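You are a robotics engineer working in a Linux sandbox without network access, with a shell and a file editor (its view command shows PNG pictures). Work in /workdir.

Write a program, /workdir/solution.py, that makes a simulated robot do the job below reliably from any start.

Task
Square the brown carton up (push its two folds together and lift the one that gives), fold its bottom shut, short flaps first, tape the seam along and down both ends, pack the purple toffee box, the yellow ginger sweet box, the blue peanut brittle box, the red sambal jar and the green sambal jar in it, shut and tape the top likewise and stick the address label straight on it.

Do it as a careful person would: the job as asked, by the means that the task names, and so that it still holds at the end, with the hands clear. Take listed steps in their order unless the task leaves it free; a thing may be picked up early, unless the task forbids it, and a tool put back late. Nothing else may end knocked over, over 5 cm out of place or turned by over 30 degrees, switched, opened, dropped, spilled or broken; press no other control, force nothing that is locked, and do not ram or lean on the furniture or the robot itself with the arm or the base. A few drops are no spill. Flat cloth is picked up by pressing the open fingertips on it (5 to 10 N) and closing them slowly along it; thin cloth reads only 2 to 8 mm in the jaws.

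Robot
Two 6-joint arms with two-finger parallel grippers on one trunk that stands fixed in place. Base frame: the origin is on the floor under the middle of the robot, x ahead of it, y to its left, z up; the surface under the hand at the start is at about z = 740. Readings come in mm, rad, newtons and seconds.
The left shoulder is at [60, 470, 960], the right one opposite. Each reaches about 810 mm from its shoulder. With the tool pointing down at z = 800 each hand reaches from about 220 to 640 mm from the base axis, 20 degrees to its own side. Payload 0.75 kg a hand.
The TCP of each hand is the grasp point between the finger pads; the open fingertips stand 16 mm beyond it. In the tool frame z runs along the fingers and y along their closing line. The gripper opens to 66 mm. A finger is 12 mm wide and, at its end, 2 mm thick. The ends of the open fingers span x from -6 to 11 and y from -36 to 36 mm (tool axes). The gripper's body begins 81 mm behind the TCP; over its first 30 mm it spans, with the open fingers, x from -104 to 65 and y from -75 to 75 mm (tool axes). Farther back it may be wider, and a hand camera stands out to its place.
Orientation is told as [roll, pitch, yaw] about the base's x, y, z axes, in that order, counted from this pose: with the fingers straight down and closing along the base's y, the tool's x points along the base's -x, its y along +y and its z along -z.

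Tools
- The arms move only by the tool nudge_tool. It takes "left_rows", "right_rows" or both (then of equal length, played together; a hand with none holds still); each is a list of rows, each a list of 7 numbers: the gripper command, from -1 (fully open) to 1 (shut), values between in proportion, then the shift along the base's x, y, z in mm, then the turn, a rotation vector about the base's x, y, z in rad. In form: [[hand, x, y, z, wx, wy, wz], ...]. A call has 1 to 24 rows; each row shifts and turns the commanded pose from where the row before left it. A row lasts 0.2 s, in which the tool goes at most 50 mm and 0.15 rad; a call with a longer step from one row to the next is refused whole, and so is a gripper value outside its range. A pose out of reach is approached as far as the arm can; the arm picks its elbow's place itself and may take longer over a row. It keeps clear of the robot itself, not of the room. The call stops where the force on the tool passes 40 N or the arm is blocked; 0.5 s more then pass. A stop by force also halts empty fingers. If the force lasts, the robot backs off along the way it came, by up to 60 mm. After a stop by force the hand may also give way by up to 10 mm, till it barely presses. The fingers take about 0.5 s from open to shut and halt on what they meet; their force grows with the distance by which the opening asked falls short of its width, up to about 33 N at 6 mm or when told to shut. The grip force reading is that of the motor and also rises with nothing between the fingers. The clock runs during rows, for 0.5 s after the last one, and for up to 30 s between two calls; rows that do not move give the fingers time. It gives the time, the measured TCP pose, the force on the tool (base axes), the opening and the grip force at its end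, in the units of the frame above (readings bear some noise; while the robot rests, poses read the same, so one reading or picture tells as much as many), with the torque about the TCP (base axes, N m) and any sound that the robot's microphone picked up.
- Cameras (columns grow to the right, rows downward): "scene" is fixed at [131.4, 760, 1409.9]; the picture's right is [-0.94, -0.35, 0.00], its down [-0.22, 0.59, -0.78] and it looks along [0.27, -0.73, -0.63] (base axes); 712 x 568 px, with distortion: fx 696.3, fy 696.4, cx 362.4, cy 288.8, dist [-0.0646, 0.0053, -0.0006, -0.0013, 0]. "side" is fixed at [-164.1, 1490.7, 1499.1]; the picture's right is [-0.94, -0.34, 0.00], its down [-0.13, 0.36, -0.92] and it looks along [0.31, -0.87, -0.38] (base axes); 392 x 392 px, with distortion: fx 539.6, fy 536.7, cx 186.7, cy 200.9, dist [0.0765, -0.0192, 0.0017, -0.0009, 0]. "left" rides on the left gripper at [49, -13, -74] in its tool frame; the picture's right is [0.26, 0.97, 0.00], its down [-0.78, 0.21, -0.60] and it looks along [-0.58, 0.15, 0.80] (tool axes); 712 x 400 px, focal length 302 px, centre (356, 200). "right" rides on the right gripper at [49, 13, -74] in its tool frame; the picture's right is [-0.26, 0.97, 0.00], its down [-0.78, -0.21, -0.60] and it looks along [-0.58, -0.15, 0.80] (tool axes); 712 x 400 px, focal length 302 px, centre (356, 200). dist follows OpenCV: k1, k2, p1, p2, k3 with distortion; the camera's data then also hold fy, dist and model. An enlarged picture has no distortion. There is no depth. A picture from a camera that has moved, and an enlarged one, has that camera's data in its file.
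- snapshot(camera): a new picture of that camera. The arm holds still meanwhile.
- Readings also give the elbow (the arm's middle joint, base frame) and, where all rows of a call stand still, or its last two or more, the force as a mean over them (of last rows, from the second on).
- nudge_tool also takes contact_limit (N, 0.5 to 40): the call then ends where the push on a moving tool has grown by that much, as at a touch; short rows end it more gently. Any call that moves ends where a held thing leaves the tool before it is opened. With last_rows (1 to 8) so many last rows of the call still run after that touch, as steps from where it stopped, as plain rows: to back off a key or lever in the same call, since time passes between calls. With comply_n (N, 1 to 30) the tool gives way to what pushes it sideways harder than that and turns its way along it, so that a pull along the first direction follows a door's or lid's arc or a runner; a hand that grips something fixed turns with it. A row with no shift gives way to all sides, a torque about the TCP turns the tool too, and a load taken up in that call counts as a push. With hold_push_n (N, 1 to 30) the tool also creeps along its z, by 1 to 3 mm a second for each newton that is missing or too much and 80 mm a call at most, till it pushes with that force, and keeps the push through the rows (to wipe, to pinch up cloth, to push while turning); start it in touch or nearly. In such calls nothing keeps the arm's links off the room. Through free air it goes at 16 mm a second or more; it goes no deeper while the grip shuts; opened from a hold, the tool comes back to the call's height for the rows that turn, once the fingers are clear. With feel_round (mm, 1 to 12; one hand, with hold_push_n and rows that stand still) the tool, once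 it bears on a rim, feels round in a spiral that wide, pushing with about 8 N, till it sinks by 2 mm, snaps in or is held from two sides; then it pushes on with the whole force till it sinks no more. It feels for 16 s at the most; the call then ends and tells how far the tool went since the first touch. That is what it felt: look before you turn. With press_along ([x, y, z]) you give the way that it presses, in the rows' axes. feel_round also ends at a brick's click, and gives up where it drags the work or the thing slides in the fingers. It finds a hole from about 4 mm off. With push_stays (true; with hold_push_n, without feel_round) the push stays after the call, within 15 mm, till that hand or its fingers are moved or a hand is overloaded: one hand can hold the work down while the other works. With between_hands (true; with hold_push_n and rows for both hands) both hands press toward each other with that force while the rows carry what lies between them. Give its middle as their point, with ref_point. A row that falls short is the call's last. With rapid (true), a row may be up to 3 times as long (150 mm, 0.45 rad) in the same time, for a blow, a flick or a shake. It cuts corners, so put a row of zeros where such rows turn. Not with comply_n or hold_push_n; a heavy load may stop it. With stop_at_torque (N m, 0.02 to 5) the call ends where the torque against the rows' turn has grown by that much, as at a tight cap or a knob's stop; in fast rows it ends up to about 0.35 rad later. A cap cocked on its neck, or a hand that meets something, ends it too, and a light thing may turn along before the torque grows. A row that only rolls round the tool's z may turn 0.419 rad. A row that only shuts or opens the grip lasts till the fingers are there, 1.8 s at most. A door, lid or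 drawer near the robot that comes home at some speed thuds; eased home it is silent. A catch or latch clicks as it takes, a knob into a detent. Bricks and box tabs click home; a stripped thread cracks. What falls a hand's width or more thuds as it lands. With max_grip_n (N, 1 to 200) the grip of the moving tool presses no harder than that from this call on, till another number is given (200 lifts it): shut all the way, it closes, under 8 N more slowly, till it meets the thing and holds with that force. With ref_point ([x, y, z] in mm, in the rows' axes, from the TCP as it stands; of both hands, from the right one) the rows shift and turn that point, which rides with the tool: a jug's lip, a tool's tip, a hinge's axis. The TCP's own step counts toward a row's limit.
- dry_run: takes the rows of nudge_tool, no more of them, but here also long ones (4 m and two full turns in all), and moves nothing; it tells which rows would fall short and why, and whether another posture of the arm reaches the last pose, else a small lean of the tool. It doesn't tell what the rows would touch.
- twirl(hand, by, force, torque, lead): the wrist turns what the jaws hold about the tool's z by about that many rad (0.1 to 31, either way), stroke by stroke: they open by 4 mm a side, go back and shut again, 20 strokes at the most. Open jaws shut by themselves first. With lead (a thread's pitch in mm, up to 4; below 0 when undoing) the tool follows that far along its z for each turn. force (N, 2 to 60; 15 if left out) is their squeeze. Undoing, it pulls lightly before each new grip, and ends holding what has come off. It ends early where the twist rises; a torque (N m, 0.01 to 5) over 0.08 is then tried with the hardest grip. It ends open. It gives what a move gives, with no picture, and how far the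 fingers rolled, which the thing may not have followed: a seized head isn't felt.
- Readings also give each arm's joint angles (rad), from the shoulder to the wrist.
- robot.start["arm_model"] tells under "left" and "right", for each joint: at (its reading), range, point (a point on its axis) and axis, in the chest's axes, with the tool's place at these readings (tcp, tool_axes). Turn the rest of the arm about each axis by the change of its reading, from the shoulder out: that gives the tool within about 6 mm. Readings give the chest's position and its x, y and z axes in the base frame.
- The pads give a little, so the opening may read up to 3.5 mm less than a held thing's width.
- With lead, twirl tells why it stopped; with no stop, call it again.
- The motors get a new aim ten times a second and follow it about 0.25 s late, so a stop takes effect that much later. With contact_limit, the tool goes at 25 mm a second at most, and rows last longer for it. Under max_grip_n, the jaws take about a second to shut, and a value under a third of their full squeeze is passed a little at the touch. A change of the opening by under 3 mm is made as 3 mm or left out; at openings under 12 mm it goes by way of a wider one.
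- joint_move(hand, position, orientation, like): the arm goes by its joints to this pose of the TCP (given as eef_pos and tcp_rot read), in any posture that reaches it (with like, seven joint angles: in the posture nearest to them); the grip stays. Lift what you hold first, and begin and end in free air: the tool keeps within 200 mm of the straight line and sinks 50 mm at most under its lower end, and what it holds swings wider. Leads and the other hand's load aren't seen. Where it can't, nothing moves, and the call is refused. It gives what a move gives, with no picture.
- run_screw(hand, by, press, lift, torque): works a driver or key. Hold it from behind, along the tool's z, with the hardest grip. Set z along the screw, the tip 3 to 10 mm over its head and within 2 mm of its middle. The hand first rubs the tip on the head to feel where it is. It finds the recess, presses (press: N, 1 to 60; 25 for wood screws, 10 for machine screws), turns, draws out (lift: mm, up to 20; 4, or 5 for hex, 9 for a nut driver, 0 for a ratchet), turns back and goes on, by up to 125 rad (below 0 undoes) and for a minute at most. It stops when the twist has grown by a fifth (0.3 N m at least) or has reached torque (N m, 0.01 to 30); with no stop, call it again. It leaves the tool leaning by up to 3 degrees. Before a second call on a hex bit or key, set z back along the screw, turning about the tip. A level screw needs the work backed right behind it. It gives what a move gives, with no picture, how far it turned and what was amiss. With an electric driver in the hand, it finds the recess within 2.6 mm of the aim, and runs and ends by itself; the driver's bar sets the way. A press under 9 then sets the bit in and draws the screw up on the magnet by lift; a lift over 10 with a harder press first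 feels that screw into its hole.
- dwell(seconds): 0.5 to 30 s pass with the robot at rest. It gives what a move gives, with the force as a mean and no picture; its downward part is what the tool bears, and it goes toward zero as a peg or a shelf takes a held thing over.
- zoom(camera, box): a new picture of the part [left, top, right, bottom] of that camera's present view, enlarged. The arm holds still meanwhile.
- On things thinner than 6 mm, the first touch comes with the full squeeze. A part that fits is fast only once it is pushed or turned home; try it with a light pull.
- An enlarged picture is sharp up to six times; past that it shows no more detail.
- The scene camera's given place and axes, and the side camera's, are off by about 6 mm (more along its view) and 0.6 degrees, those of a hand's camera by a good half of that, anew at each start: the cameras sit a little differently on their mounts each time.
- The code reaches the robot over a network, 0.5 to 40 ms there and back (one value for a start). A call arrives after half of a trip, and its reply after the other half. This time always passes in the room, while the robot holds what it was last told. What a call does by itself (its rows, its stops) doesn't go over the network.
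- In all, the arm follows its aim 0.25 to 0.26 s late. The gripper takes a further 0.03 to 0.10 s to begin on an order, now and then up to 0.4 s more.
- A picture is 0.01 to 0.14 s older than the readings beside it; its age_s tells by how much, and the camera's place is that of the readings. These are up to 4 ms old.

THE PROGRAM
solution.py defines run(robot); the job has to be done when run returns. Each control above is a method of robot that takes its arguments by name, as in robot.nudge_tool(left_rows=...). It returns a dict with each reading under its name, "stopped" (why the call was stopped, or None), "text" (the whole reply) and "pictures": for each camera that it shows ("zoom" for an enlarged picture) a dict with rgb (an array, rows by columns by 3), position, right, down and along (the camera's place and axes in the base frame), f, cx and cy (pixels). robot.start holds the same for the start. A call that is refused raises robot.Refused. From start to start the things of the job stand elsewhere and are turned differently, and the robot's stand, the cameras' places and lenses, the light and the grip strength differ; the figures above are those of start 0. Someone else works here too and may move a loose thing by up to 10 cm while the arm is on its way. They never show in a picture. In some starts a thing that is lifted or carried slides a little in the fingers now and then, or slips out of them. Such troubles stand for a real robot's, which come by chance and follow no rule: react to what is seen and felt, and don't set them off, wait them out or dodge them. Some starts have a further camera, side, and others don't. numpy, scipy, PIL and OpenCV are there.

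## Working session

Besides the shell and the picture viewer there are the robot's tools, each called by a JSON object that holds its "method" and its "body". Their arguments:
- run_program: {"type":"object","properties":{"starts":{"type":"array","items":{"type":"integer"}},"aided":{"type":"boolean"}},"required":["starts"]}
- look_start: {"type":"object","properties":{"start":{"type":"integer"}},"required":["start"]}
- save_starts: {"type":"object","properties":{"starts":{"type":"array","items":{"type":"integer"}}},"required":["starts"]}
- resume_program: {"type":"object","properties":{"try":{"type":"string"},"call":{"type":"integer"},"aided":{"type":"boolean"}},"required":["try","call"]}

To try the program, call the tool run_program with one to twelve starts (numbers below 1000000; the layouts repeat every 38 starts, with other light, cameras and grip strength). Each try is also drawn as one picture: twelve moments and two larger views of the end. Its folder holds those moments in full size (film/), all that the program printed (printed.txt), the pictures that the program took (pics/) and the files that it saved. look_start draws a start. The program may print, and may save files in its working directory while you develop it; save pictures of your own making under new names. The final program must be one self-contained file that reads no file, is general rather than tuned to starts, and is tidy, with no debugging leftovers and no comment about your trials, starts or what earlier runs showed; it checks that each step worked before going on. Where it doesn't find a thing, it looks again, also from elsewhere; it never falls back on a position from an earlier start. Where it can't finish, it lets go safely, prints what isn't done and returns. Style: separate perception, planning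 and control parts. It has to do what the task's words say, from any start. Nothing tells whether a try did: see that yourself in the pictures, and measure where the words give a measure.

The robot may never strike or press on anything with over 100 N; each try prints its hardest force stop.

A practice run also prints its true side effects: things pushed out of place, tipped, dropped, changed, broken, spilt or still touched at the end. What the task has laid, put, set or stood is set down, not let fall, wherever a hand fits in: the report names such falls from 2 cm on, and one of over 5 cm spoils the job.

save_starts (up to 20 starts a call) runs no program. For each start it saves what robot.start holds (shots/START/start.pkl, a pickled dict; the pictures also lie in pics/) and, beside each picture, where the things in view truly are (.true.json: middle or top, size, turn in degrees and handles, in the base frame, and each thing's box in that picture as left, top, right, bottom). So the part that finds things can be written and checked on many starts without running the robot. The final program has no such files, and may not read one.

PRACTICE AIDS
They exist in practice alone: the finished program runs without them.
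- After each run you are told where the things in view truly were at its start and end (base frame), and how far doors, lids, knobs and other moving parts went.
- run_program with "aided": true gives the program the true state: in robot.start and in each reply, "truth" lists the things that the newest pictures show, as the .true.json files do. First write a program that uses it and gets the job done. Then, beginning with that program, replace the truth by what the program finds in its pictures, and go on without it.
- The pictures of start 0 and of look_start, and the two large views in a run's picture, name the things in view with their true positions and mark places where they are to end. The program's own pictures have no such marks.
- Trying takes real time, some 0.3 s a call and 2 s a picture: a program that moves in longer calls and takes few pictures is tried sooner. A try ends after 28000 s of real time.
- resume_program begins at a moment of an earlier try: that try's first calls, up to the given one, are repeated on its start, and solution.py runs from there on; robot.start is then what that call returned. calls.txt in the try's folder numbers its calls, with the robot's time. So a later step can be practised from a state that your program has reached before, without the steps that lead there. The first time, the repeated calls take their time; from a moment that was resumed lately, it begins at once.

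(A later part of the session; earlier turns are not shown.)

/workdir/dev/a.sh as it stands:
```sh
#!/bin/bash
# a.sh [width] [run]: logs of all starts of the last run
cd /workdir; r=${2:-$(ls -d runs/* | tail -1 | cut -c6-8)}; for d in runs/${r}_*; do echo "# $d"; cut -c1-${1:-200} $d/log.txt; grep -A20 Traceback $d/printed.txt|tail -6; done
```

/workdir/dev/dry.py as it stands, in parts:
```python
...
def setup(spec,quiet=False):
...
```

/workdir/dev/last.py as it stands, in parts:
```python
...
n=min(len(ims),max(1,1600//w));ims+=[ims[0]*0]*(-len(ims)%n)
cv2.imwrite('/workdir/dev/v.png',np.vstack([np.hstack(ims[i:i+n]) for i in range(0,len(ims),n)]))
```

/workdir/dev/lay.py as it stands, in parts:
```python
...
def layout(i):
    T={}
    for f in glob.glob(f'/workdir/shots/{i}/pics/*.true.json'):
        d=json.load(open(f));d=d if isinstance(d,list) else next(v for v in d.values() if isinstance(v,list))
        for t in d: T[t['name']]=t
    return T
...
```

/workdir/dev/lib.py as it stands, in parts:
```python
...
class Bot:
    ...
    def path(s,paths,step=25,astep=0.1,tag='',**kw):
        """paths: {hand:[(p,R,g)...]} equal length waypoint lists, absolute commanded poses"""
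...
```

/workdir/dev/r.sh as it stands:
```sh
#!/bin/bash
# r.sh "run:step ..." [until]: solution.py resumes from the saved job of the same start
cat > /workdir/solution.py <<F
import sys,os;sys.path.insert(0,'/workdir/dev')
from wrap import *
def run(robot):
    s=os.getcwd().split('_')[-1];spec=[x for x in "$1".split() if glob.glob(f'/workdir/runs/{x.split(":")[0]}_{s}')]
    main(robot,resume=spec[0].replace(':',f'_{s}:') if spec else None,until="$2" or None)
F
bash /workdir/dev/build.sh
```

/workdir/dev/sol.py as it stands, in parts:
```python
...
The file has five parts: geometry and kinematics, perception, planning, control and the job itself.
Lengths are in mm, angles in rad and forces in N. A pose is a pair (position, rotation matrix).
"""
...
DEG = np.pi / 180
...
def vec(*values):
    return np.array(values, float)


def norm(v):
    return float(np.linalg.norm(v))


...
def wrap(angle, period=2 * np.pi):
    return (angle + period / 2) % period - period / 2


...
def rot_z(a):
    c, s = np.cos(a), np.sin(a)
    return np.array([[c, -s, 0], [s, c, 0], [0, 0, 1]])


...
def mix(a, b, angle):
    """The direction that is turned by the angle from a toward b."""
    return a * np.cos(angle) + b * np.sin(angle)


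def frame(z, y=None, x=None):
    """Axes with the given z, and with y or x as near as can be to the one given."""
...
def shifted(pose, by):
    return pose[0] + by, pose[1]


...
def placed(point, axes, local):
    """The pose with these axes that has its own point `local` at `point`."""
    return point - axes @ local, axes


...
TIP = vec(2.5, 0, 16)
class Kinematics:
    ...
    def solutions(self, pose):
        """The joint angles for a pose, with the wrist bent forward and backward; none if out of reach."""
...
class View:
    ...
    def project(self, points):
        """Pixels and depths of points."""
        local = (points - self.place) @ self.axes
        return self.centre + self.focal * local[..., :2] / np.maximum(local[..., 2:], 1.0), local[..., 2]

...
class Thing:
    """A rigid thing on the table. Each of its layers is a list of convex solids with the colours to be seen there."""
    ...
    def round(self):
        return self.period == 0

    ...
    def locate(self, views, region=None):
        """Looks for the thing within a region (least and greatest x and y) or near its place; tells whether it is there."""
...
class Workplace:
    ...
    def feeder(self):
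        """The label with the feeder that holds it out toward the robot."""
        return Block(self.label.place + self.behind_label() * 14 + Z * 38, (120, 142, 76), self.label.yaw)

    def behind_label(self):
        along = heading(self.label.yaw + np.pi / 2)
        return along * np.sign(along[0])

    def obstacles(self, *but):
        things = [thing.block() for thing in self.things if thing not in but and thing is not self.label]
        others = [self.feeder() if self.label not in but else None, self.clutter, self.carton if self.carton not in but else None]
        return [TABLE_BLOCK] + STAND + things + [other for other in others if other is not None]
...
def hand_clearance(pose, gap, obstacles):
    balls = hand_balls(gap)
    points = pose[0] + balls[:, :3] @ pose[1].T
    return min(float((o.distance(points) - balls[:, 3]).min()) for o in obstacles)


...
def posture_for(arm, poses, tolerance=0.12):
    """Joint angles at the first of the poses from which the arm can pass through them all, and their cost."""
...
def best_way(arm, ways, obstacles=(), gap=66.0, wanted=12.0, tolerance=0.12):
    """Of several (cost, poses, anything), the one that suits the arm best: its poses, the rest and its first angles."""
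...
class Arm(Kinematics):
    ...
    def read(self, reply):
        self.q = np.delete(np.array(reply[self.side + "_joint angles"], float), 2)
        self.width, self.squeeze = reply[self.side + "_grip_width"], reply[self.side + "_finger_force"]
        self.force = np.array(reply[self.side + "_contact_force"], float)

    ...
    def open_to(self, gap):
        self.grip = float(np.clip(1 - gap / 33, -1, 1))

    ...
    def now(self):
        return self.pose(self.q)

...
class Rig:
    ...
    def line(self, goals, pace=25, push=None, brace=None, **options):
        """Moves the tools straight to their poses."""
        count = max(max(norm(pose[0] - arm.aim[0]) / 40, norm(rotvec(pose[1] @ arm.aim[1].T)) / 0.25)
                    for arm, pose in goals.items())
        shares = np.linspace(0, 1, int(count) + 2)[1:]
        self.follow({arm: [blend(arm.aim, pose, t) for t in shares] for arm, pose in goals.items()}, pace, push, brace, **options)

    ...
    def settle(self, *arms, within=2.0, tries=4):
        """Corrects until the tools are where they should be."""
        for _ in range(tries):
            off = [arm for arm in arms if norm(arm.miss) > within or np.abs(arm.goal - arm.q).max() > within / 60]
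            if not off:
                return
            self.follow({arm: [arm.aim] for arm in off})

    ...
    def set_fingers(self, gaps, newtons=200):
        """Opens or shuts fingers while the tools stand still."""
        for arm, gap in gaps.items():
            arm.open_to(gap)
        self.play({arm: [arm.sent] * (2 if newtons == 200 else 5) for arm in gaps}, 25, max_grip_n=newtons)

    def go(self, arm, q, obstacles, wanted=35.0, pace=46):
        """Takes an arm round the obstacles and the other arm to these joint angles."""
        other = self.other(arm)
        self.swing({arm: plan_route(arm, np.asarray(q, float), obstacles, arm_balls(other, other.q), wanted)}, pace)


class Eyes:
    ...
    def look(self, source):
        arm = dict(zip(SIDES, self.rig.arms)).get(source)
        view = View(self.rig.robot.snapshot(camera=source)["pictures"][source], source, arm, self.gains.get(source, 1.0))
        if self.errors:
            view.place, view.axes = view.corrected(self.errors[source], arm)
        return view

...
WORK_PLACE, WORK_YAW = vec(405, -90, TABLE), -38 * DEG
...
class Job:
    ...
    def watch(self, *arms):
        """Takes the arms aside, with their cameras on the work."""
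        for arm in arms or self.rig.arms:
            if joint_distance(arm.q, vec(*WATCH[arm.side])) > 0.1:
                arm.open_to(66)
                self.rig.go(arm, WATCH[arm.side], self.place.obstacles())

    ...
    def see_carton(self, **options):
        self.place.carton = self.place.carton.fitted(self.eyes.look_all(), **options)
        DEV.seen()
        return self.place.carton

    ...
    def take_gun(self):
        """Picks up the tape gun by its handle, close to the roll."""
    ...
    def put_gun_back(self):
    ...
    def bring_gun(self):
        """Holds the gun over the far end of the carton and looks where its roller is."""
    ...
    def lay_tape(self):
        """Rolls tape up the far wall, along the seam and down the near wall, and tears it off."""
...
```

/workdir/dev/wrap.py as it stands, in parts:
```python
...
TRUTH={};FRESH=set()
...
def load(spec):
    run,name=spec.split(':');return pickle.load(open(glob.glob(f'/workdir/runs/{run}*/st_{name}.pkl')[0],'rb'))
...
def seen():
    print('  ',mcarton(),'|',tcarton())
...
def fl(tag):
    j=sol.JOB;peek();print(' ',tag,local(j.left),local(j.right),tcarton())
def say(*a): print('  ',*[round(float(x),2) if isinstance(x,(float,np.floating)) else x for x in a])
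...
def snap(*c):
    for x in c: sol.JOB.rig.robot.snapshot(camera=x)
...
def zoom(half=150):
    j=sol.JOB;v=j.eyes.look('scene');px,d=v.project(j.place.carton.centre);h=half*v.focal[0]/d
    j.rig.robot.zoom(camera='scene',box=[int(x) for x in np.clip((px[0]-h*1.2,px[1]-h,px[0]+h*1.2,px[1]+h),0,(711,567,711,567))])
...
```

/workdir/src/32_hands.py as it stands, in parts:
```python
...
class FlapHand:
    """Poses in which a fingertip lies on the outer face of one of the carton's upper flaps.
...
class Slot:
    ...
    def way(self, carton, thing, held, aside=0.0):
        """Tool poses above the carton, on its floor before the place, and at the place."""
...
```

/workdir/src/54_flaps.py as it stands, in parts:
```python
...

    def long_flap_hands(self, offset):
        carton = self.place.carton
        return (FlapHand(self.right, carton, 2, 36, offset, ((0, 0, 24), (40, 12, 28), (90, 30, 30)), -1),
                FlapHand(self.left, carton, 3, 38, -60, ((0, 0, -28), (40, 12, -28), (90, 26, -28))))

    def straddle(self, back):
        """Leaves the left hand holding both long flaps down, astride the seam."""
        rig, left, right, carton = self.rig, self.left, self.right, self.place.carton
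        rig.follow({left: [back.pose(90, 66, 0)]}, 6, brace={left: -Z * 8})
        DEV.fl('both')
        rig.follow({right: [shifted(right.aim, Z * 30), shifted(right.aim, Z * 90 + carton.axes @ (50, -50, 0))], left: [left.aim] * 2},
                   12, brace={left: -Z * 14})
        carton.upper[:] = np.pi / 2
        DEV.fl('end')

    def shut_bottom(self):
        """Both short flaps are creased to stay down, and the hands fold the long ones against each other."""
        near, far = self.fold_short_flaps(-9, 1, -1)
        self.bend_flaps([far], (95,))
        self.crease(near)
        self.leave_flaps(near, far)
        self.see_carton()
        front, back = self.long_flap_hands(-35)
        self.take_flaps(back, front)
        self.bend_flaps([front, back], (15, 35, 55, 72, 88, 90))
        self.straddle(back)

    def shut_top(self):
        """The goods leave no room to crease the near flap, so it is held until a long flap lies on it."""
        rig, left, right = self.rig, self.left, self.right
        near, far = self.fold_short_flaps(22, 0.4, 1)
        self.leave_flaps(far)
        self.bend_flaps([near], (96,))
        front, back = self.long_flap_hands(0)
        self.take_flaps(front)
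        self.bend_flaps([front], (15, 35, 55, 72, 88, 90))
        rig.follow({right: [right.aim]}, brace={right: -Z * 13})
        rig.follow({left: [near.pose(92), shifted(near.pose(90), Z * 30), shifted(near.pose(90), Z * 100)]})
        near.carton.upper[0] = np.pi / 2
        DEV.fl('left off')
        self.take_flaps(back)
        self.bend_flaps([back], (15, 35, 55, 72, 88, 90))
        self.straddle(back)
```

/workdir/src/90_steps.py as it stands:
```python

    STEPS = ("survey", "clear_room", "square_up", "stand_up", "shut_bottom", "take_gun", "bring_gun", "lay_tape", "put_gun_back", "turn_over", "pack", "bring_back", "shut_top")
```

{"method": "resume_program", "body": {"try": "088_start26", "call": 448, "aided": true}}

```text
start 26: the program ran to its end; ended at 690 s after 82 calls; force stops 0; side effects: paket back top is still touched; paket front top is still touched; picture: runs/090_start26/film.png
truly, at the start (base frame, mm): brown carton middle [465.0, 85.0, 742.0], turned -90.0 degrees; purple toffee box middle [489.0, 298.0, 756.0], turned -166.0 degrees; brown carton inside top [420.0, 85.0, 828.0], turned -90.0 degrees; yellow ginger sweet box middle [442.0, 471.0, 755.0], turned 134.0 degrees; blue peanut brittle box middle [679.0, 365.0, 757.0], turned 179.0 degrees; red sambal jar middle [332.0, 299.0, 770.0], turned 37.0 degrees; green sambal jar middle [319.0, 446.0, 770.0], turned -176.0 degrees; address label middle [685.0, -250.0, 815.0], turned -90.0 degrees; brown carton back bottom flap middle [371.0, -85.0, 752.0], turned to 0.0 degrees (shut 90.0, open 0.0); brown carton front bottom flap middle [371.0, 85.0, 742.0], turned to 0.0 degrees (shut 90.0, open 0.0); brown carton left bottom flap middle [375.0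, 120.0, 749.0], turned to 0.0 degrees (shut 90.0, open 0.0); brown carton back wall middle [465.0, -85.0, 752.0], turned to 178.0 degrees (shut 90.0, open 0.0); brown carton left wall middle [465.0, 120.0, 749.0], turned to 2.0 degrees (shut 90.0, open 0.0); brown carton back top flap middle [559.0, -85.0, 752.0], turned to 0.0 degrees (shut 90.0, open 0.0); brown carton front top flap middle [559.0, 85.0, 742.0], turned to 0.0 degrees (shut 90.0, open 0.0); brown carton left top flap middle [555.0, 120.0, 749.0], turned to 0.0 degrees (shut 90.0, open 0.0)
truly, at the end (base frame, mm): brown carton middle [361.0, -157.0, 792.0], turned 145.0 degrees; purple toffee box middle [430.0, -56.0, 763.0], turned 148.0 degrees; yellow ginger sweet box middle [420.0, -41.0, 794.0], turned 147.0 degrees; blue peanut brittle box middle [380.0, -120.0, 765.0], turned -33.0 degrees; red sambal jar middle [368.0, 6.0, 777.0], turned 139.0 degrees; green sambal jar middle [314.0, -78.0, 777.0], turned 162.0 degrees; address label middle [685.0, -250.0, 815.0], turned -90.0 degrees; brown carton right top flap middle [345.0, -38.0, 839.0], turned to 90.0 degrees (shut 90.0, open 0.0); brown carton back top flap middle [432.0, -47.0, 843.0], turned to 90.3 degrees (shut 90.0, open 0.0); brown carton front top flap middle [386.0, -122.0, 843.0], turned to 90.2 degrees (shut 90.0, open 0.0); brown carton right wall middle [309.0, -14.0, 792.0], turned to 88.1 degrees (shut 90.0, open 0.0); brown carton back wall middle [457.0, -12.0, 792.0], turned to 91.9 degrees (shut 90.0, open 0.0); brown carton left top flap middle [472.0, -131.0, 839.0], turned to 90.0 degrees (shut 90.0, open 0.0); brown carton left wall middle [508.0, -155.0, 792.0], turned to 88.1 degrees (shut 90.0, open 0.0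); red tape gun middle [472.0, -370.0, 769.0], turned 2.0 degrees; label feeder middle [711.0, -250.0, 777.0], turned -90.0 degrees
truly, parts that move: brown carton back bottom flap turns from 90 (shut) to 0 (open) degrees: 0 at the start, 0 to 90.2 on the way, 90.2 at the end; brown carton front bottom flap turns from 90 (shut) to 0 (open) degrees: 0 at the start, 0 to 90.2 on the way, 90.2 at the end; brown carton left bottom flap turns from 90 (shut) to 0 (open) degrees: 0 at the start, 0 to 89.9 on the way, 89.7 at the end; brown carton back wall turns from 90 (shut) to 0 (open) degrees: 178 at the start, 91.9 to 178 on the way, 91.9 at the end; brown carton left wall turns from 90 (shut) to 0 (open) degrees: 2 at the start, 2 to 88.1 on the way, 88.1 at the end; brown carton back top flap turns from 90 (shut) to 0 (open) degrees: 0 at the start, 0 to 90.3 on the way, 90.3 at the end; brown carton front top flap turns from 90 (shut) to 0 (open) degrees: 0 at the start, 0 to 90.3 on the way, 90.2 at the end; brown carton left top flap turns from 90 (shut) to 0 (open) degrees: 0 at the start, 0 to 144.2 on the way, 90 at the end
```

```bash
cd /workdir; dev/a.sh; tail -1 runs/088_start26/calls.txt
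```

```text
# runs/090_start26
  err [ 3 -3 -2] rot [0 0 0] L [-13  97  15] [-81  96  15] R [-47 -86  18] F [-1 13  1] [  0 -12   1]
  err [ 6 -3 -2] rot [0 0 1] L [-15  95  17] [-83  95  18] R [-48 -87  16] F [ 1 11  0] [ 0 -5 -1]
  err [ 2 -1 -2] rot [0 0 1] L [-10  94  22] [-78  94  22] R [-48 -87  16] F [ 2 12  1] [-3 -4  0]
   M[400 -84 794] yaw-38 cor90 up[0 0 0 0] lo[90 90 90 90] sh0.97 | T[353, -161, 792] 142/90 w88~,88~ B 90~ 90~ 90~ 90~ T -0 0~ 0 1~
== bring_back call 466 sim 622 real 51 T[353, -161, 792] 142/90 w88~,88~ B 90~ 90~ 90~ 90~ T -0 0~ 0 1~
  take L[-120   25  117]m[-2 -2 -2]F[0 0 1] R[124   5 114]m[-2  3  1]F[0 0 0] T[353, -161, 792] 142/90 w88,88 B 90 90~ 90~ 90~ T -0 0 0 1
  20 L[-85  30 113]m[-1 -7  2]F[-8  2  2] R[ 90   6 106]m[-5  2  9]F[7 5 1] T[352, -161, 792] 142/90 w88,88 B 90 90~ 90~ 90~ T 20 18 0 1
  45 L[-60  29 100]m[-2 -6  2]F[-6  3  2] R[69  4 96]m[-8  4  6]F[7 3 1] T[351, -162, 792] 142/90 w88,88 B 90 90~ 90~ 90~ T 44 45 0 1
  70 L[-44  26  79]m[-1 -3  1]F[-1  2  4] R[48  6 82]m[-3  1 -2]F[4 1 2] T[351, -162, 792] 142/90 w88,88 B 90 90~ 90~ 90~ T 67 67 0 1
  88 L[-39  24  61]m[-1 -1 -1]F[0 2 4] R[41  7 64]m[-1  0 -5]F[ 2 -1  4] T[351, -162, 792] 142/90 w88,88 B 90 90~ 90~ 90~ T 83 85 0 1
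  115 L[-39  24  60]m[-1 -1  0]F[0 1 3] R[44  8 23]m[-1  0  3]F[1 2 2] T[351, -162, 792] 142/90 w88,88 B 90 90~ 90~ 90~ T 115 85 0 1
  135 L[-39  23  60]m[-1  0  0]F[0 1 4] R[51  9  6]m[ 3  0 -2]F[-2  1  2] T[351, -162, 792] 142/90 w88,88 B 90 90~ 90~ 90~ T 128 86 0 1
  148 L[-39  23  59]m[-1  0  1]F[1 1 3] R[61 10 -5]m[ 5 -1 -3]F[-2  2  1] T[351, -162, 792] 142/90 w88,88 B 90 90~ 90~ 90~ T 140 86 0 1
  148 L[-39  23  59]m[-1  0  1]F[1 1 3] R[64  9 -7]m[2 0 0]F[-2 -1  2] T[351, -162, 792] 142/90 w88,88 B 90 90~ 90~ 90~ T 143 86 0 1
  96 L[-40  22  50]m[1 1 1]F[1 1 3] R[ 38   9 140]m[ 3 -2  6]F[-1  0 -1] T[351, -162, 792] 142/90 w88,88 B 90 90~ 90~ 90~ T 87 94 0 1
  take L[-40  22  50]m[0 1 1]F[-1  1  3] R[ -2 -84 119]m[ 2 -1 -5]F[1 0 1] T[351, -162, 792] 142/90 w88,88 B 90 90~ 90~ 90~ T 87 95 0 1
  15 L[-40  22  48]m[1 1 2]F[-1  2  2] R[  3 -52 118]m[-2 -1 -2]F[-1 -7  2] T[358, -158, 792] 144/90 w88,88 B 90 90~ 90~ 90~ T 87 96 11 1
  35 L[-40  22  48]m[1 1 2]F[-1  2  3] R[  4 -31 113]m[-3 -2 -4]F[ 0 -4  6] T[361, -157, 792] 145/90 w88,88 B 90 90~ 90~ 90~ T 88 96 29 1
  55 L[-40  22  48]m[1 1 2]F[0 1 3] R[  3 -16  95]m[0 1 1]F[ 0 -2  8] T[361, -157, 792] 145/90 w88,88 B 90 90~ 90~ 90~ T 89 96 51 1
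  72 L[-40  22  48]m[1 1 2]F[0 0 3] R[ 3 -7 79]m[0 0 1]F[0 2 8] T[361, -157, 792] 145/90 w88,88 B 90 90~ 90~ 90~ T 89 96 70 1
  88 L[-40  22  48]m[1 1 2]F[1 2 2] R[ 4 -4 61]m[0 1 3]F[0 3 6] T[361, -157, 792] 145/90 w88,88 B 90 90~ 90~ 90~ T 90 96 89 1
  90 L[-40  22  48]m[1 1 2]F[0 3 3] R[ 5 -5 60]m[-1  2  2]F[ 1  0 10] T[361, -157, 792] 145/90 w88,88 B 90 90~ 90~ 90~ T 90 96 90 1
  left off L[-42  15 149]m[2 7 8]F[ 0  0 -1] R[ 4 -4 60]m[0 1 1]F[ 0  2 18] T[361, -157, 792] 145/90 w88,88 B 90 90~ 90~ 90~ T 90 90 90 1
  take L[-59  83 126]m[ -1   0 -12]F[0 0 1] R[ 4 -5 59]m[0 2 2]F[ 0  2 17] T[361, -157, 792] 145/90 w88,88 B 90 90~ 90~ 90~ T 90 90 90 1
  15 L[-63  47 116]m[2 6 1]F[-2  7  1] R[ 3 -5 60]m[1 2 1]F[ 0  1 18] T[361, -157, 792] 145/90 w88,88 B 90 90~ 90~ 90~ T 90 90 90 21
  35 L[-63  31 109]m[1 1 1]F[-1  6  2] R[ 3 -5 60]m[1 2 1]F[-1  2 18] T[361, -157, 792] 145/90 w88,88 B 90 90~ 90~ 90~ T 90 90 90 37
  55 L[-63  16  94]m[ 1 -1  1]F[-1  4  5] R[ 3 -5 60]m[1 2 1]F[-1  2 16] T[361, -157, 792] 145/90 w88,88 B 90 90~ 90~ 90~ T 90 90 90 56
  72 L[-63   9  80]m[ 0 -4  0]F[-3  4  7] R[ 3 -5 60]m[1 2 1]F[ 0  1 16] T[361, -157, 792] 145/90 w88,88 B 90 90~ 90~ 90~ T 90 90 90 72
  88 L[-61   5  67]m[-2 -3 -4]F[ 1 -1  6] R[ 4 -5 60]m[0 2 2]F[-1  3 18] T[361, -157, 792] 145/90 w88,88 B 90 90~ 90~ 90~ T 90 90 90 85
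  90 L[-61   5  60]m[-2 -4  1]F[-1  3  9] R[ 4 -5 59]m[0 2 2]F[ 1  2 16] T[361, -157, 792] 145/90 w88,88 B 90 90~ 90~ 90~ T 90 90 90 90
  both L[-57   3  54]m[-2 -3  0]F[1 3 8] R[ 4 -5 59]m[0 2 2]F[ 1  1 17] T[361, -157, 792] 145/90 w88,88 B 90 90~ 90~ 90~ T 90 90 90 90
  end L[-58   3  53]m[-2 -3  1]F[ 7  2 14] R[ 50 -51 148]m[ 4 -1  3]F[0 3 0] T[361, -157, 792] 145/90 w88,88 B 90 90~ 90~ 90~ T 90 90 90 90
== shut_top call 530 sim 690 real 219 T[361, -157, 792] 145/90 w88,88 B 90 90~ 90~ 90~ T 90 90 90 90
448 590.5 s snapshot
```

```bash
cd /workdir; python3 - <<'E'
import glob,json,cv2,numpy as np
out=[]
for f in glob.glob('runs/06[0-9]_start*/pics/*_right.json')+glob.glob('runs/05[0-9]_start*/pics/*_right.json'):
    t=f.replace('.json','.true.json')
    j=json.load(open(f))
    st=f.split('/')[1].split('_')[1]
    out.append((f,j))
print(out[0][1].keys())
import sys;sys.path.insert(0,'dev')
from wrap import *
job,n,T=load('088_start26:pack');print(T['address label'],T['label feeder'])
L=vec(*T['address label']['centre'])
c=[]
for f in glob.glob('runs/088_start26/pics/*_right.json')+glob.glob('runs/0[4-6]*_start26/pics/*_right.json'):
    j=json.load(open(f));p=vec(*j['position']);A=np.array([j['right'],j['down'],j['along']]);v=A@(L-p)
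    if v[2]>50:
        u=v[:2]/v[2]*302+(356,200)
        if 60<u[0]<650 and 40<u[1]<360: c.append((round(norm(v)),f,u,v[2]))
c.sort(key=lambda x:x[0]);seen=set();ims=[]
for d,f,u,z in c:
    if d//6 in seen: continue
    seen.add(d//6);im=cv2.imread(f.replace('.json','.png'));h=int(130*302/z);im=cv2.copyMakeBorder(im,h,h,h,h,0);x,y=int(u[0]),int(u[1])
    ims.append(cv2.resize(im[y:y+2*h,x:x+2*h],(400,400),interpolation=cv2.INTER_CUBIC))
    if len(ims)==4: break
print(len(ims));cv2.imwrite('dev/v.png',np.hstack(ims))
E
```

```text
dict_keys(['position', 'right', 'down', 'along', 'f', 'cx', 'cy', 'age_s'])
{'name': 'address label', 'centre': [685.0, -250.0, 815.0], 'size': [76.0, 114.0, 0.0], 'yaw': -90.0, 'tilt': 0, 'foot_top_z': [814.0, 816.0]} {'name': 'label feeder', 'centre': [711.0, -250.0, 777.0], 'size': [120.0, 118.0, 75.0], 'yaw': -90.0, 'tilt': 0, 'foot_top_z': [740.0, 815.0]}
4
```

View /workdir/dev/v.png

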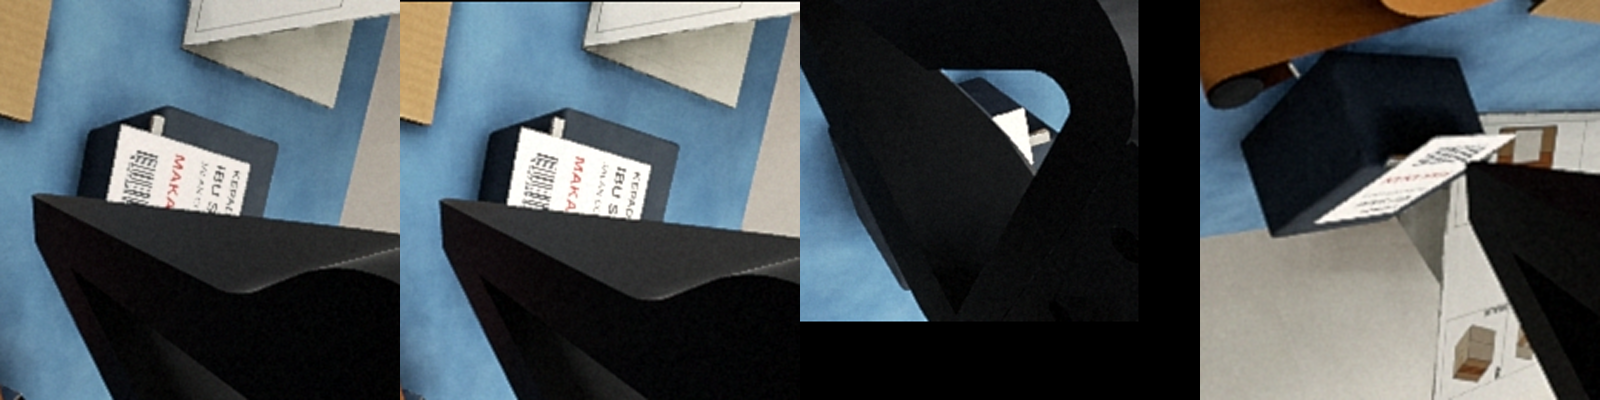

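```bash
cd /workdir; ls shots | wc -l; python3 - <<'E'
import glob,json,cv2,numpy as np,sys,pickle
sys.path.insert(0,'dev')
from sol import *
L={}
for d in sorted(glob.glob('shots/*'),key=lambda x:int(''.join(c for c in x if c.isdigit()))):
    T={}
    for f in glob.glob(d+'/pics/*.true.json'):
        j=json.load(open(f));j=j if isinstance(j,list) else j.get('things',j)
        for t in j: T[t['name']]=t
    L[int(''.join(c for c in d if c.isdigit()))]=T
pickle.dump(L,open('dev/layouts.pkl','wb'))
print(set(k for T in L.values() for k in T if 'carton' not in k))
im=np.full((5*230,8*200,3),255,np.uint8)
for n,(s,T) in enumerate(list(L.items())[:38]):
    o=np.array([n%8*200,n//8*230])
    def px(p): return (o+np.array([(100-p[1])/3.8,(880-p[0])/3.1])).astype(int)
    def box(c,size,yaw,col):
        P=[vec(c[0],c[1],0)+rot_z(yaw)@vec(a*size[0]/2,b*size[1]/2,0) for a,b in((-1,-1),(-1,1),(1,1),(1,-1))]
        cv2.polylines(im,[np.array([px(p) for p in P])],True,col,1,cv2.LINE_AA)
    box(WORK_PLACE,(247,177),WORK_YAW,(0,100,160))
    for k,t in T.items():
        if k in('address label','label feeder','red tape gun') or 'leaf' in k or 'instr' in k or 'card' in k: box(t['centre'],t['size'],t['yaw']*DEG,{'a':(0,160,0),'l':(0,0,0),'r':(0,0,255)}.get(k[0],(200,0,0)))
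    cv2.putText(im,str(s),tuple(o+(4,16)),0,.5,(0,0,0),1);cv2.rectangle(im,tuple(o),tuple(o+(200,230)),(200,200,200))
cv2.imwrite('dev/v.png',im)
E
```

```text
38
{'red sambal jar', 'address label', 'label feeder', 'green sambal jar', 'yellow ginger sweet box', 'red tape gun', 'purple toffee box', 'blue peanut brittle box'}
```

View /workdir/dev/v.png

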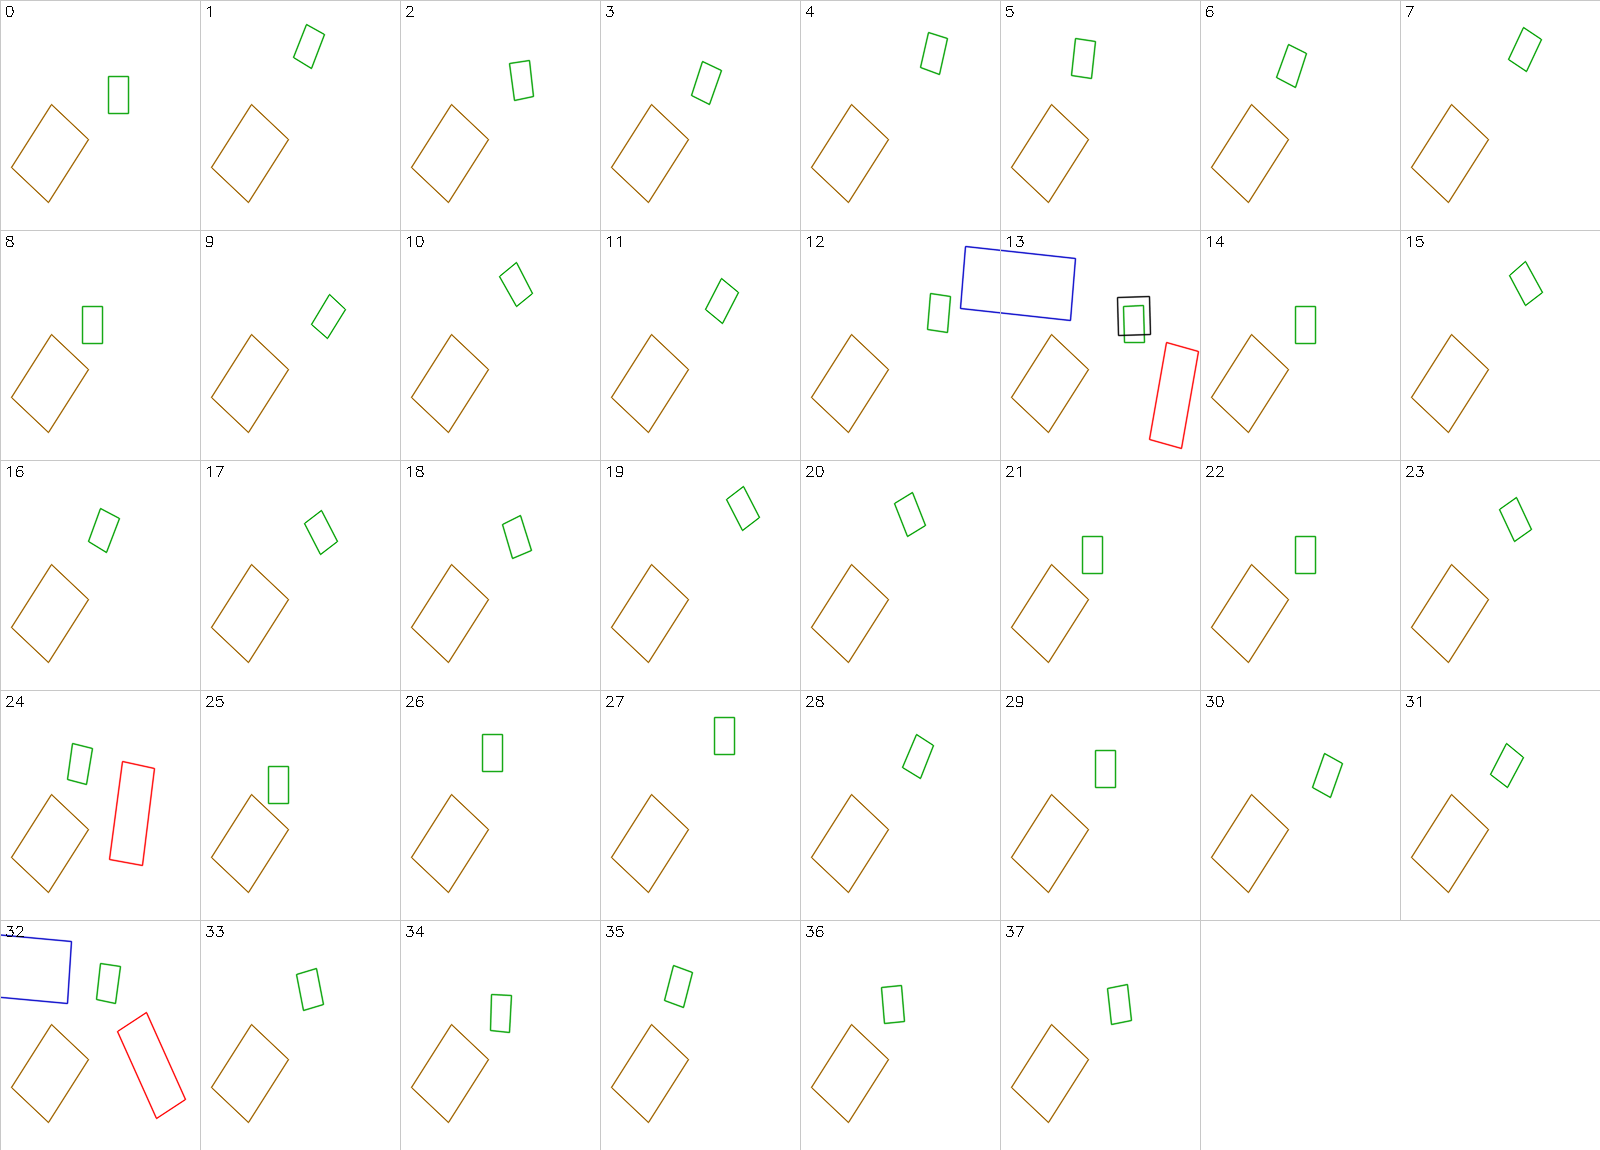

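```bash
cd /workdir; python3 - <<'E'
s=open('src/54_flaps.py').read()
i=s.index("    def long_flap_hands");j=s.index("    def straddle")
s=s[:i]+'''    def front_flap(self, offset):
        return FlapHand(self.right, self.place.carton, 2, 36, offset, ((0, 0, 24), (40, 12, 28), (90, 30, 30)), -1)

    def back_flap(self):
        return FlapHand(self.left, self.place.carton, 3, 38, -60, ((0, 0, -28), (40, 12, -28), (90, 26, -28)))

'''+s[j:]
s=s.replace("front, back = self.long_flap_hands(-35)","front, back = self.front_flap(-35), self.back_flap()").replace("front, back = self.long_flap_hands(0)","front = self.front_flap(0)")
s=s.replace("        DEV.fl('left off')\n","        self.see_carton()\n        back = self.back_flap()\n")
open('src/54_flaps.py','w').write(s)
s=open('src/32_hands.py').read()
s+='''

def label_ways(label, onward):
    """Ways (cost, [before, at], pitch) to the end of the label that sticks out of the feeder."""
    tip = label.place + Z * (label.size[2] + 1) - onward * (label.size[1] / 2 - 15)
    for turn, pitch, flip in itertools.product((0, 15, -15, 30, -30), (35, 45), (1, -1)):
        at = placed(tip, frame(mix(rot_z(turn * DEG) @ onward, -Z, pitch * DEG), y=Z * flip), TIP)
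        yield abs(turn) / 25 + (pitch - 35) / 20, [shifted(at, -onward * 35), at], pitch
'''
open('src/32_hands.py','w').write(s)
open('src/62_label.py','w').write('''
    def take_label(self):
        rig, right, place, label = self.rig, self.right, self.place, self.place.label
        self.watch(self.left)
        right.open_to(40)
        (before, at), pitch, q = best_way(right, label_ways(label, place.behind_label()), place.obstacles(label), 40)
        rig.go(right, best_way(right, [(0, [shifted(before, Z * 45), at], None)])[2], place.obstacles(), 15)
        rig.settle(right, within=4, tries=1)
        DEV.say(label.place, label.yaw / DEG, pitch)
        DEV.say(label.locate([self.eyes.look("right"), self.eyes.look("scene")]), label.place, label.yaw / DEG, label.found)
        before, at = min((way[1] for way in label_ways(label, place.behind_label())), key=lambda way: norm(way[1][1] - at[1]))
        rig.line({right: before})
        rig.settle(right, within=2.5, tries=2)
        rig.line({right: at}, 12)
        rig.settle(right, within=2, tries=2)
        DEV.lb('at')
        rig.set_fingers({right: 0})
        DEV.lb('shut')
        for up, back in ((20, 0), (45, -5), (80, -5), (130, 20)):
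            rig.line({right: shifted(at, Z * up - place.behind_label() * back)}, 10)
            DEV.lb(up)
''')
open('src/90_steps.py','w').write('''
    def tape(self):
        self.take_gun()
        self.bring_gun()
        self.lay_tape()
        self.put_gun_back()

    def tape_top(self):
        self.tape()

    STEPS = ("survey", "clear_room", "square_up", "stand_up", "shut_bottom", "tape", "turn_over", "pack", "bring_back", "shut_top", "tape_top", "take_label")
''')
open('dev/wrap.py','a').write('''
def zoomat(p,half=110,src='scene'):
    j=sol.JOB;v=j.eyes.look(src);px,d=v.project(p);h=half*v.focal[0]/d
    j.rig.robot.zoom(camera=src,box=[int(x) for x in np.clip((px[0]-h*1.2,px[1]-h,px[0]+h*1.2,px[1]+h),0,(711,567,711,567))])
def lb(tag):
    j=sol.JOB;r=j.right;I=lambda v:np.round(v).astype(int);snap('right');zoomat(r.where+r.now[1][:,2]*30);T=TRUTH['address label']
    print(' ',tag,'R',I(r.where),I(r.miss),I(r.force),f'w{r.width:.1f}',I(T['centre']),T['yaw'],T['tilt'],T['foot_top_z'],'' if 'address label' in FRESH else '~',I(TRUTH['label feeder']['centre']),j.rig.heard);j.rig.heard=''
''')
E
dev/r.sh "090:shut_top"; cd dev; python3 - <<'E' | cut -c1-150 | grep -v "^f.*body[1-9][0-9][0-9]"
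from dry import *
j=setup('090_start26:shut_top'); j.fake=23;Thing.found=0
j.tape_top();print('--');j.take_label()
E
tail -1 /workdir/runs/090_start26/calls.txt
```

```text
s1 r q[  19    6  145 -137   14  -30] mg0.50 body133 link278 st116 ob442 apart241
s2 r q[ 10  32  60  41  67 -42] mg0.62 body242 link331 st184 ob215 apart200
f l q[ 65  37  76 -16  40  35] mg0.52 body56 link191 st145 ob368 apart50
f l q[ 65  35  75 -15  44  33] mg0.55 body79 link212 st158 ob374 apart47
f l q[ 41  44  69  47  59 -25] mg0.41 body65 link186 st159 ob270 apart76
f l q[ 41  45  69  48  58 -26] mg0.39 body55 link176 st157 ob264 apart77
f l q[ 41  45  69  48  58 -26] mg0.39 body55 link176 st157 ob264 apart77
s3 r q[  18   12  144 -153   24  -14] mg0.32 body119 link259 st133 ob223 apart327
--
s1 l q[  9 -14  85  -4  72 -76] mg0.89 body509 link527 st223 ob446 apart731
530 689.8 s snapshotTraceback (most recent call last):
  File "<stdin>", line 3, in <module>
  File "/workdir/dev/sol.py", line 1860, in take_label
    (before, at), pitch, q = best_way(right, label_ways(label, place.behind_label()), place.obstacles(label), 40)
                             ~~~~~~~~^^^^^^^^^^^^^^^^^^^^^^^^^^^^^^^^^^^^^^^^^^^^^^^^^^^^^^^^^^^^^^^^^^^^^^^^^^^^
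  File "/workdir/dev/sol.py", line 828, in best_way
    raise Trouble("no way for the hand to get there")
sol.Trouble: no way for the hand to get there
```

```bash
cd /workdir/dev; python3 - <<'E'
from dry import *
j=setup('090_start26:shut_top',True);p=j.place;r=j.right
for cost,poses,pitch in label_ways(p.label,p.behind_label()):
    q,c=posture_for(r,poses)
    print(round(cost,1),pitch,[round(min(hand_clearance(P,40,[o]) for P in poses)) for o in p.obstacles(p.label)],None if q is None else (q/DEG).round(),round(c,2))
print(p.obstacles(p.label))
E
```

```text
0.0 35 [55, 514, 745, 79, 228, 257] None inf
0.0 35 [55, 514, 743, 80, 191, 254] None inf
0.5 45 [58, 542, 767, 93, 228, 283] None inf
0.5 45 [58, 542, 765, 93, 185, 272] None inf
0.6 35 [55, 520, 766, 82, 251, 287] None inf
0.6 35 [55, 519, 763, 81, 225, 261] None inf
1.1 45 [58, 547, 785, 96, 248, 309] None inf
1.1 45 [58, 546, 782, 95, 216, 273] None inf
0.6 35 [55, 520, 736, 85, 205, 235] None inf
0.6 35 [55, 521, 736, 86, 161, 233] None inf
1.1 45 [58, 547, 759, 98, 208, 265] None inf
1.1 45 [58, 548, 759, 99, 160, 263] None inf
1.2 35 [55, 537, 798, 100, 275, 323] None inf
1.2 35 [55, 534, 784, 96, 262, 274] None inf
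1.7 45 [58, 561, 812, 111, 269, 328] None inf
1.7 45 [58, 559, 794, 108, 249, 283] None inf
1.2 35 [55, 536, 742, 95, 187, 224] None inf
1.2 35 [55, 539, 743, 101, 140, 223] None inf
1.7 45 [58, 561, 764, 110, 191, 255] None inf
1.7 45 [58, 563, 765, 112, 145, 255] None inf
[<sol.Block object at 0x7f9b41f6b8c0>, <sol.Block object at 0x7f9b413ea850>, <sol.Block object at 0x7f9b413ea990>, <sol.Block object at 0x7f9b5b165730>, <sol.Cloud object at 0x7f9b40fb4440>, <sol.Carton object at 0x7f9b40fb4590>]
```

```bash
cd /workdir/dev; python3 - <<'E'
from dry import *
j=setup('090_start26:shut_top',True);p=j.place;r=j.right
print(p.label.place,p.label.yaw/DEG,p.label.found,p.behind_label(),p.gun.place)
c,poses,_=next(label_ways(p.label,p.behind_label()));print(poses[1],[(q/DEG).round() for q in r.solutions(poses[1])])
E
ls /workdir/runs | grep -E "_start26" | head -30 | tr '\n' ' '
```

```text
[ 928.  -393.7  740. ] 89.26556729548233 (np.float64(6079.0), np.float64(0.9595441410385294)) [ 1. -0. -0.] [ 477.  -365.4  740. ]
(array([ 872.8, -395.5,  825.2]), array([[ 0. ,  0.6,  0.8],
       [ 1. , -0. , -0. ],
       [ 0. ,  0.8, -0.6]])) []
057_start26 058_start26 059_start26 062_start26 063_start26 069_start26 070_start26 071_start26 072_start26 073_start26 074_start26 075_start26 076_start26 077_start26 078_start26 079_start26 080_start26 081_start26 082_start26 083_start26 084_start26 085_start26 086_start26 087_start26 088_start26 089_start26 090_start26 
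```

```bash
cd /workdir; ls dev | tr '\n' ' '; echo; ls runs/*/st_survey.pkl | tr '\n' ' '; sed -n 1,110p src/20_perception.py
```

```text
__pycache__ a.sh ba.py ba2.py ba3.py build.sh c.sh cat.py dry.py fitf.py fitk.py gun.py l.sh last.py last.sh lay.py layouts.pkl lib.py m0.png m1.png m2.png m3.png m_056_start29.pkl m_056_start3.pkl mask.png mksurvey.py mkwatch.py mont.py p_056_start29.pkl p_056_start3.pkl pv.py r.sh scan_flip.py scan_tape.py sol.py steps.py survey.pkl sv0.pkl sv12.pkl sv13.pkl sv26.pkl sv3.pkl sv36.pkl sv5.pkl sv9.pkl t1.py t2.py t3.py t4.py t5.py tab.py v.png v2.png wrap.py 
runs/057_start0/st_survey.pkl runs/057_start12/st_survey.pkl runs/057_start13/st_survey.pkl runs/057_start26/st_survey.pkl runs/057_start3/st_survey.pkl runs/057_start36/st_survey.pkl runs/057_start5/st_survey.pkl runs/057_start9/st_survey.pkl runs/058_start0/st_survey.pkl runs/058_start13/st_survey.pkl runs/058_start26/st_survey.pkl runs/058_start3/st_survey.pkl runs/058_start36/st_survey.pkl runs/058_start9/st_survey.pkl runs/059_start10/st_survey.pkl runs/059_start13/st_survey.pkl runs/059_start26/st_survey.pkl runs/059_start3/st_survey.pkl runs/062_start26/st_survey.pkl runs/062_start33/st_survey.pkl runs/063_start13/st_survey.pkl runs/063_start26/st_survey.pkl runs/063_start33/st_survey.pkl # ======================================================================================================
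# Perception
# ======================================================================================================

COLOURS = ("dark", "other", "cloth", "card", "white", "purple", "yellow", "blue", "red", "green", "orange")
DARK, OTHER, CLOTH, CARD, WHITE, PURPLE, YELLOW, BLUE, RED, GREEN, ORANGE = range(len(COLOURS))


def hues(rgb):
    """Hue in degrees, strength and value up to 255."""
    hue, strength, value = cv2.split(cv2.cvtColor(cv2.GaussianBlur(rgb.astype(np.float32), (0, 0), 0.7), cv2.COLOR_RGB2HSV))
    return hue, strength * 255, value


def white_balance(views):
    """The gains for red, green and blue that give brown card its usual colour."""
    card = []
    for view in views:
        hue, strength, value = hues(view.rgb)
        card.append(view.rgb[(hue > 22) & (hue < 52) & (strength > 70) & (strength < 165) & (value > 80) & (value < 245)])
    card = np.vstack(card).astype(float) + 0.5
    if len(card) < 3000:
        return np.ones(3)
    return np.clip(vec(1.26, 1, 0.635) / np.median(card / card[:, 1:2], axis=0), 0.85, 1.18)


def sort_colours(rgb):
    """The colour class of each pixel. DARK is the robot or deep shade, CLOTH the table's top."""
    hue, strength, value = hues(rgb)
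    bluish = (hue > 180) & (hue < 240) & (strength > 30)
    lit = bluish & (value > 110)
    usual_hue, usual = (np.median(hue[lit]), np.median(strength[lit])) if lit.sum() > 20000 else (206, 100)
    classes = [(DARK, (value < 42) | (value < 120) & (strength * value < 22 * 255)),
               (BLUE, bluish & (hue > usual_hue + 3) & (strength > usual + 15)
                & (5 * (hue - usual_hue) + strength - usual > 75)),
               (CLOTH, bluish),
               (WHITE, (strength < 42) & (value > 140)),
               (PURPLE, (hue >= 250) & (hue < 320) & (strength > 45)),
               (GREEN, (hue > 85) & (hue < 160) & (strength > 65)),
               (YELLOW, (hue > 42) & (hue < 68) & (strength > 80)),
               (RED, ((hue > 345) | (hue < 9)) & (strength > 120)),
               (ORANGE, (hue > 22) & (hue <= 42) & (strength > 172)),
               (CARD, (hue > 23) & (hue <= 42) & (strength > 72))]
    return np.select([where for _, where in classes], [name for name, _ in classes], OTHER).astype(np.uint8)


class View:
    """A picture without distortion, and the place of its camera."""

    def __init__(self, picture, source, arm=None, gains=1.0):
        self.source, self.q = source, None if arm is None else arm.q.copy()
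        self.rgb = np.ascontiguousarray(picture["rgb"], np.uint8)
        self.focal = vec(picture["f"], picture.get("fy") or picture["f"])
        self.centre = vec(picture["cx"], picture["cy"]) - 0.5
        if picture.get("dist") is not None:
            lens = np.array([[self.focal[0], 0, self.centre[0]], [0, self.focal[1], self.centre[1]], [0, 0, 1]])
            self.rgb = cv2.undistort(self.rgb, lens, np.asarray(picture["dist"], float))
        axes = np.column_stack([picture["right"], picture["down"], picture["along"]])
        self.told = np.asarray(picture["position"], float), Rotation.from_matrix(axes).as_matrix()
        self.place, self.axes = self.told
        self.colours = sort_colours(self.rgb * gains)

    def corrected(self, errors, arm=None):
        """The camera's pose, given its errors: shift and turn on its mount, then the zeros of the arm's joints."""
        place, axes = self.told
        if arm is not None:
            read, true = arm.read_pose(self.q), arm.read_pose(self.q + errors[6:])
            change = true[1] @ read[1].T
            place, axes = true[0] + change @ (place - read[0]), change @ axes
        return place + axes @ errors[:3], axes @ rot(errors[3:6])

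    def project(self, points):
        """Pixels and depths of points."""
        local = (points - self.place) @ self.axes
        return self.centre + self.focal * local[..., :2] / np.maximum(local[..., 2:], 1.0), local[..., 2]

    def colours_at(self, points):
        """The colour class that is seen toward each point; DARK outside the picture."""
        pixels, depth = self.project(points)
        size = np.array(self.colours.shape[::-1])
        inside = (depth > 30) & ((pixels >= 0) & (pixels <= size - 1)).all(axis=-1)
        pixels = np.clip(np.round(pixels), 0, size - 1).astype(int)
        return np.where(inside, self.colours[pixels[..., 1], pixels[..., 0]], DARK)

    def outline(self, parts):
        """The part of the picture around convex solids (an array of their corners), and their mask in it."""
        local = (parts - self.place) @ self.axes
        if local[..., 2].min() < 15:
            local = [cut_at_depth(part, 15) for part in local if part[:, 2].max() > 15]
        pixels = [self.centre + self.focal * part[:, :2] / part[:, 2:] for part in local]
        every = np.vstack(pixels + [np.full((0, 2), 0.0)])
        low = np.maximum(every.min(axis=0, initial=1e4), 0).astype(int)
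        high = np.minimum(every.max(axis=0, initial=-1) + 2, self.colours.shape[::-1]).astype(int)
        mask = np.zeros(np.maximum(high - low, 0)[::-1], np.uint8)
        if mask.size:
            for part in pixels:
                cv2.fillConvexPoly(mask, cv2.convexHull(((part - low) * 8).astype(np.int32)), 1, cv2.LINE_8, 3)
        return np.s_[low[1]:low[1] + mask.shape[0], low[0]:low[0] + mask.shape[1]], mask

    def sights(self, pixels):
        """Unit directions, in the camera's own axes, of pixels."""
        rays = np.c_[(pixels - self.centre) / self.focal, np.ones(len(pixels))]
        return rays / np.linalg.norm(rays, axis=1)[:, None]


def cut_at_depth(corners, depth):
    """Corners of what is left of a convex solid beyond a depth."""
    far, near = corners[corners[:, 2] > depth][:, None], corners[corners[:, 2] <= depth][None]
    cuts = far + (near - far) * (depth - far[..., 2:]) / (near[..., 2:] - far[..., 2:])
    return np.vstack([far[:, 0], cuts.reshape(-1, 3)])
```

```bash
cd /workdir/dev; ls -la sv*.pkl; cat t4.py | head -30; python3 - <<'E'
from wrap import *
L=pickle.load(open('layouts.pkl','rb'))
for f in sorted(glob.glob('/workdir/runs/0[56]*/st_survey.pkl')):
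    try: job,n,T=pickle.load(open(f,'rb'))
    except Exception as e: print(f,e);continue
    s=int(f.split('start')[1].split('/')[0]);t=L[s]['address label'];l=job.place.label
    print(f.split('/')[3],(l.place-t['centre'])[:2].round(),round(wrap(l.yaw-t['yaw']*DEG,np.pi)/DEG),np.round(l.found,2),job.place.low,job.place.high)
E
```

```text
-rw-r--r-- 1 agent agent 30647357 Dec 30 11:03 sv0.pkl
-rw-r--r-- 1 agent agent 19542419 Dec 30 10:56 sv12.pkl
-rw-r--r-- 1 agent agent 30634930 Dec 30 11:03 sv13.pkl
-rw-r--r-- 1 agent agent 30655250 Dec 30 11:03 sv26.pkl
-rw-r--r-- 1 agent agent 30653114 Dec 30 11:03 sv3.pkl
-rw-r--r-- 1 agent agent 30650703 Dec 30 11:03 sv36.pkl
-rw-r--r-- 1 agent agent 19563381 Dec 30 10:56 sv5.pkl
-rw-r--r-- 1 agent agent 30648726 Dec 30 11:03 sv9.pkl
from dry import *
j=setup('074_start26:fold_long_flaps');j.fake=22
for s in "take_gun bring_gun lay_tape put_gun_back".split(): print(s);getattr(j,s)()Traceback (most recent call last):
  File "<stdin>", line 6, in <module>
AttributeError: 'Job' object has no attribute 'place'. Did you mean: 'pack'?
```

```bash
cd /workdir/dev; python3 - <<'E'
from wrap import *
L=pickle.load(open('layouts.pkl','rb'))
for f in sorted(glob.glob('/workdir/runs/0[56]*/st_survey.pkl')):
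    job,n,T=pickle.load(open(f,'rb'))
    if not hasattr(job,'place'): continue
    s=int(f.split('start')[1].split('/')[0]);t=L[s]['address label'];l=job.place.label
    print(f.split('/')[3],(l.place-t['centre'])[:2].round(),round(wrap(l.yaw-t['yaw']*DEG,np.pi)/DEG),np.round(l.found,2),job.place.low,job.place.high)
d=pickle.load(open('sv26.pkl','rb'));print(type(d),len(d),[type(x) for x in (d if not isinstance(d,dict) else d.values())][:5])
E
```

```text
059_start10 [  5. 369.] 25 [17446.      0.9] [ 180. -770.] [885. 595.]
059_start13 [-1. -1.] 0 [43202.     1.] [ 180. -810.] [870. 520.]
059_start26 [296.  56.] -13 [5607.     0.9] [ 280. -665.] [975. 680.]
059_start3 [-2. -7.] -1 [30004.      0.9] [ 185. -770.] [880. 570.]
062_start26 [ 223. -106.] 89 [6130.     0.9] [ 280. -665.] [975. 680.]
062_start33 [252. -93.] -26 [8935.    1.] [ 230. -770.] [930. 570.]
063_start13 [-2. -1.] 0 [43509.     1.] [ 180. -810.] [875. 520.]
063_start26 [ 243. -144.] -1 [6079.    1.] [ 280. -665.] [975. 680.]
063_start33 [251. -99.] -39 [8855.    1.] [ 230. -775.] [930. 570.]
<class 'tuple'> 3 [<class 'list'>, <class 'dict'>, <class 'numpy.ndarray'>]
```

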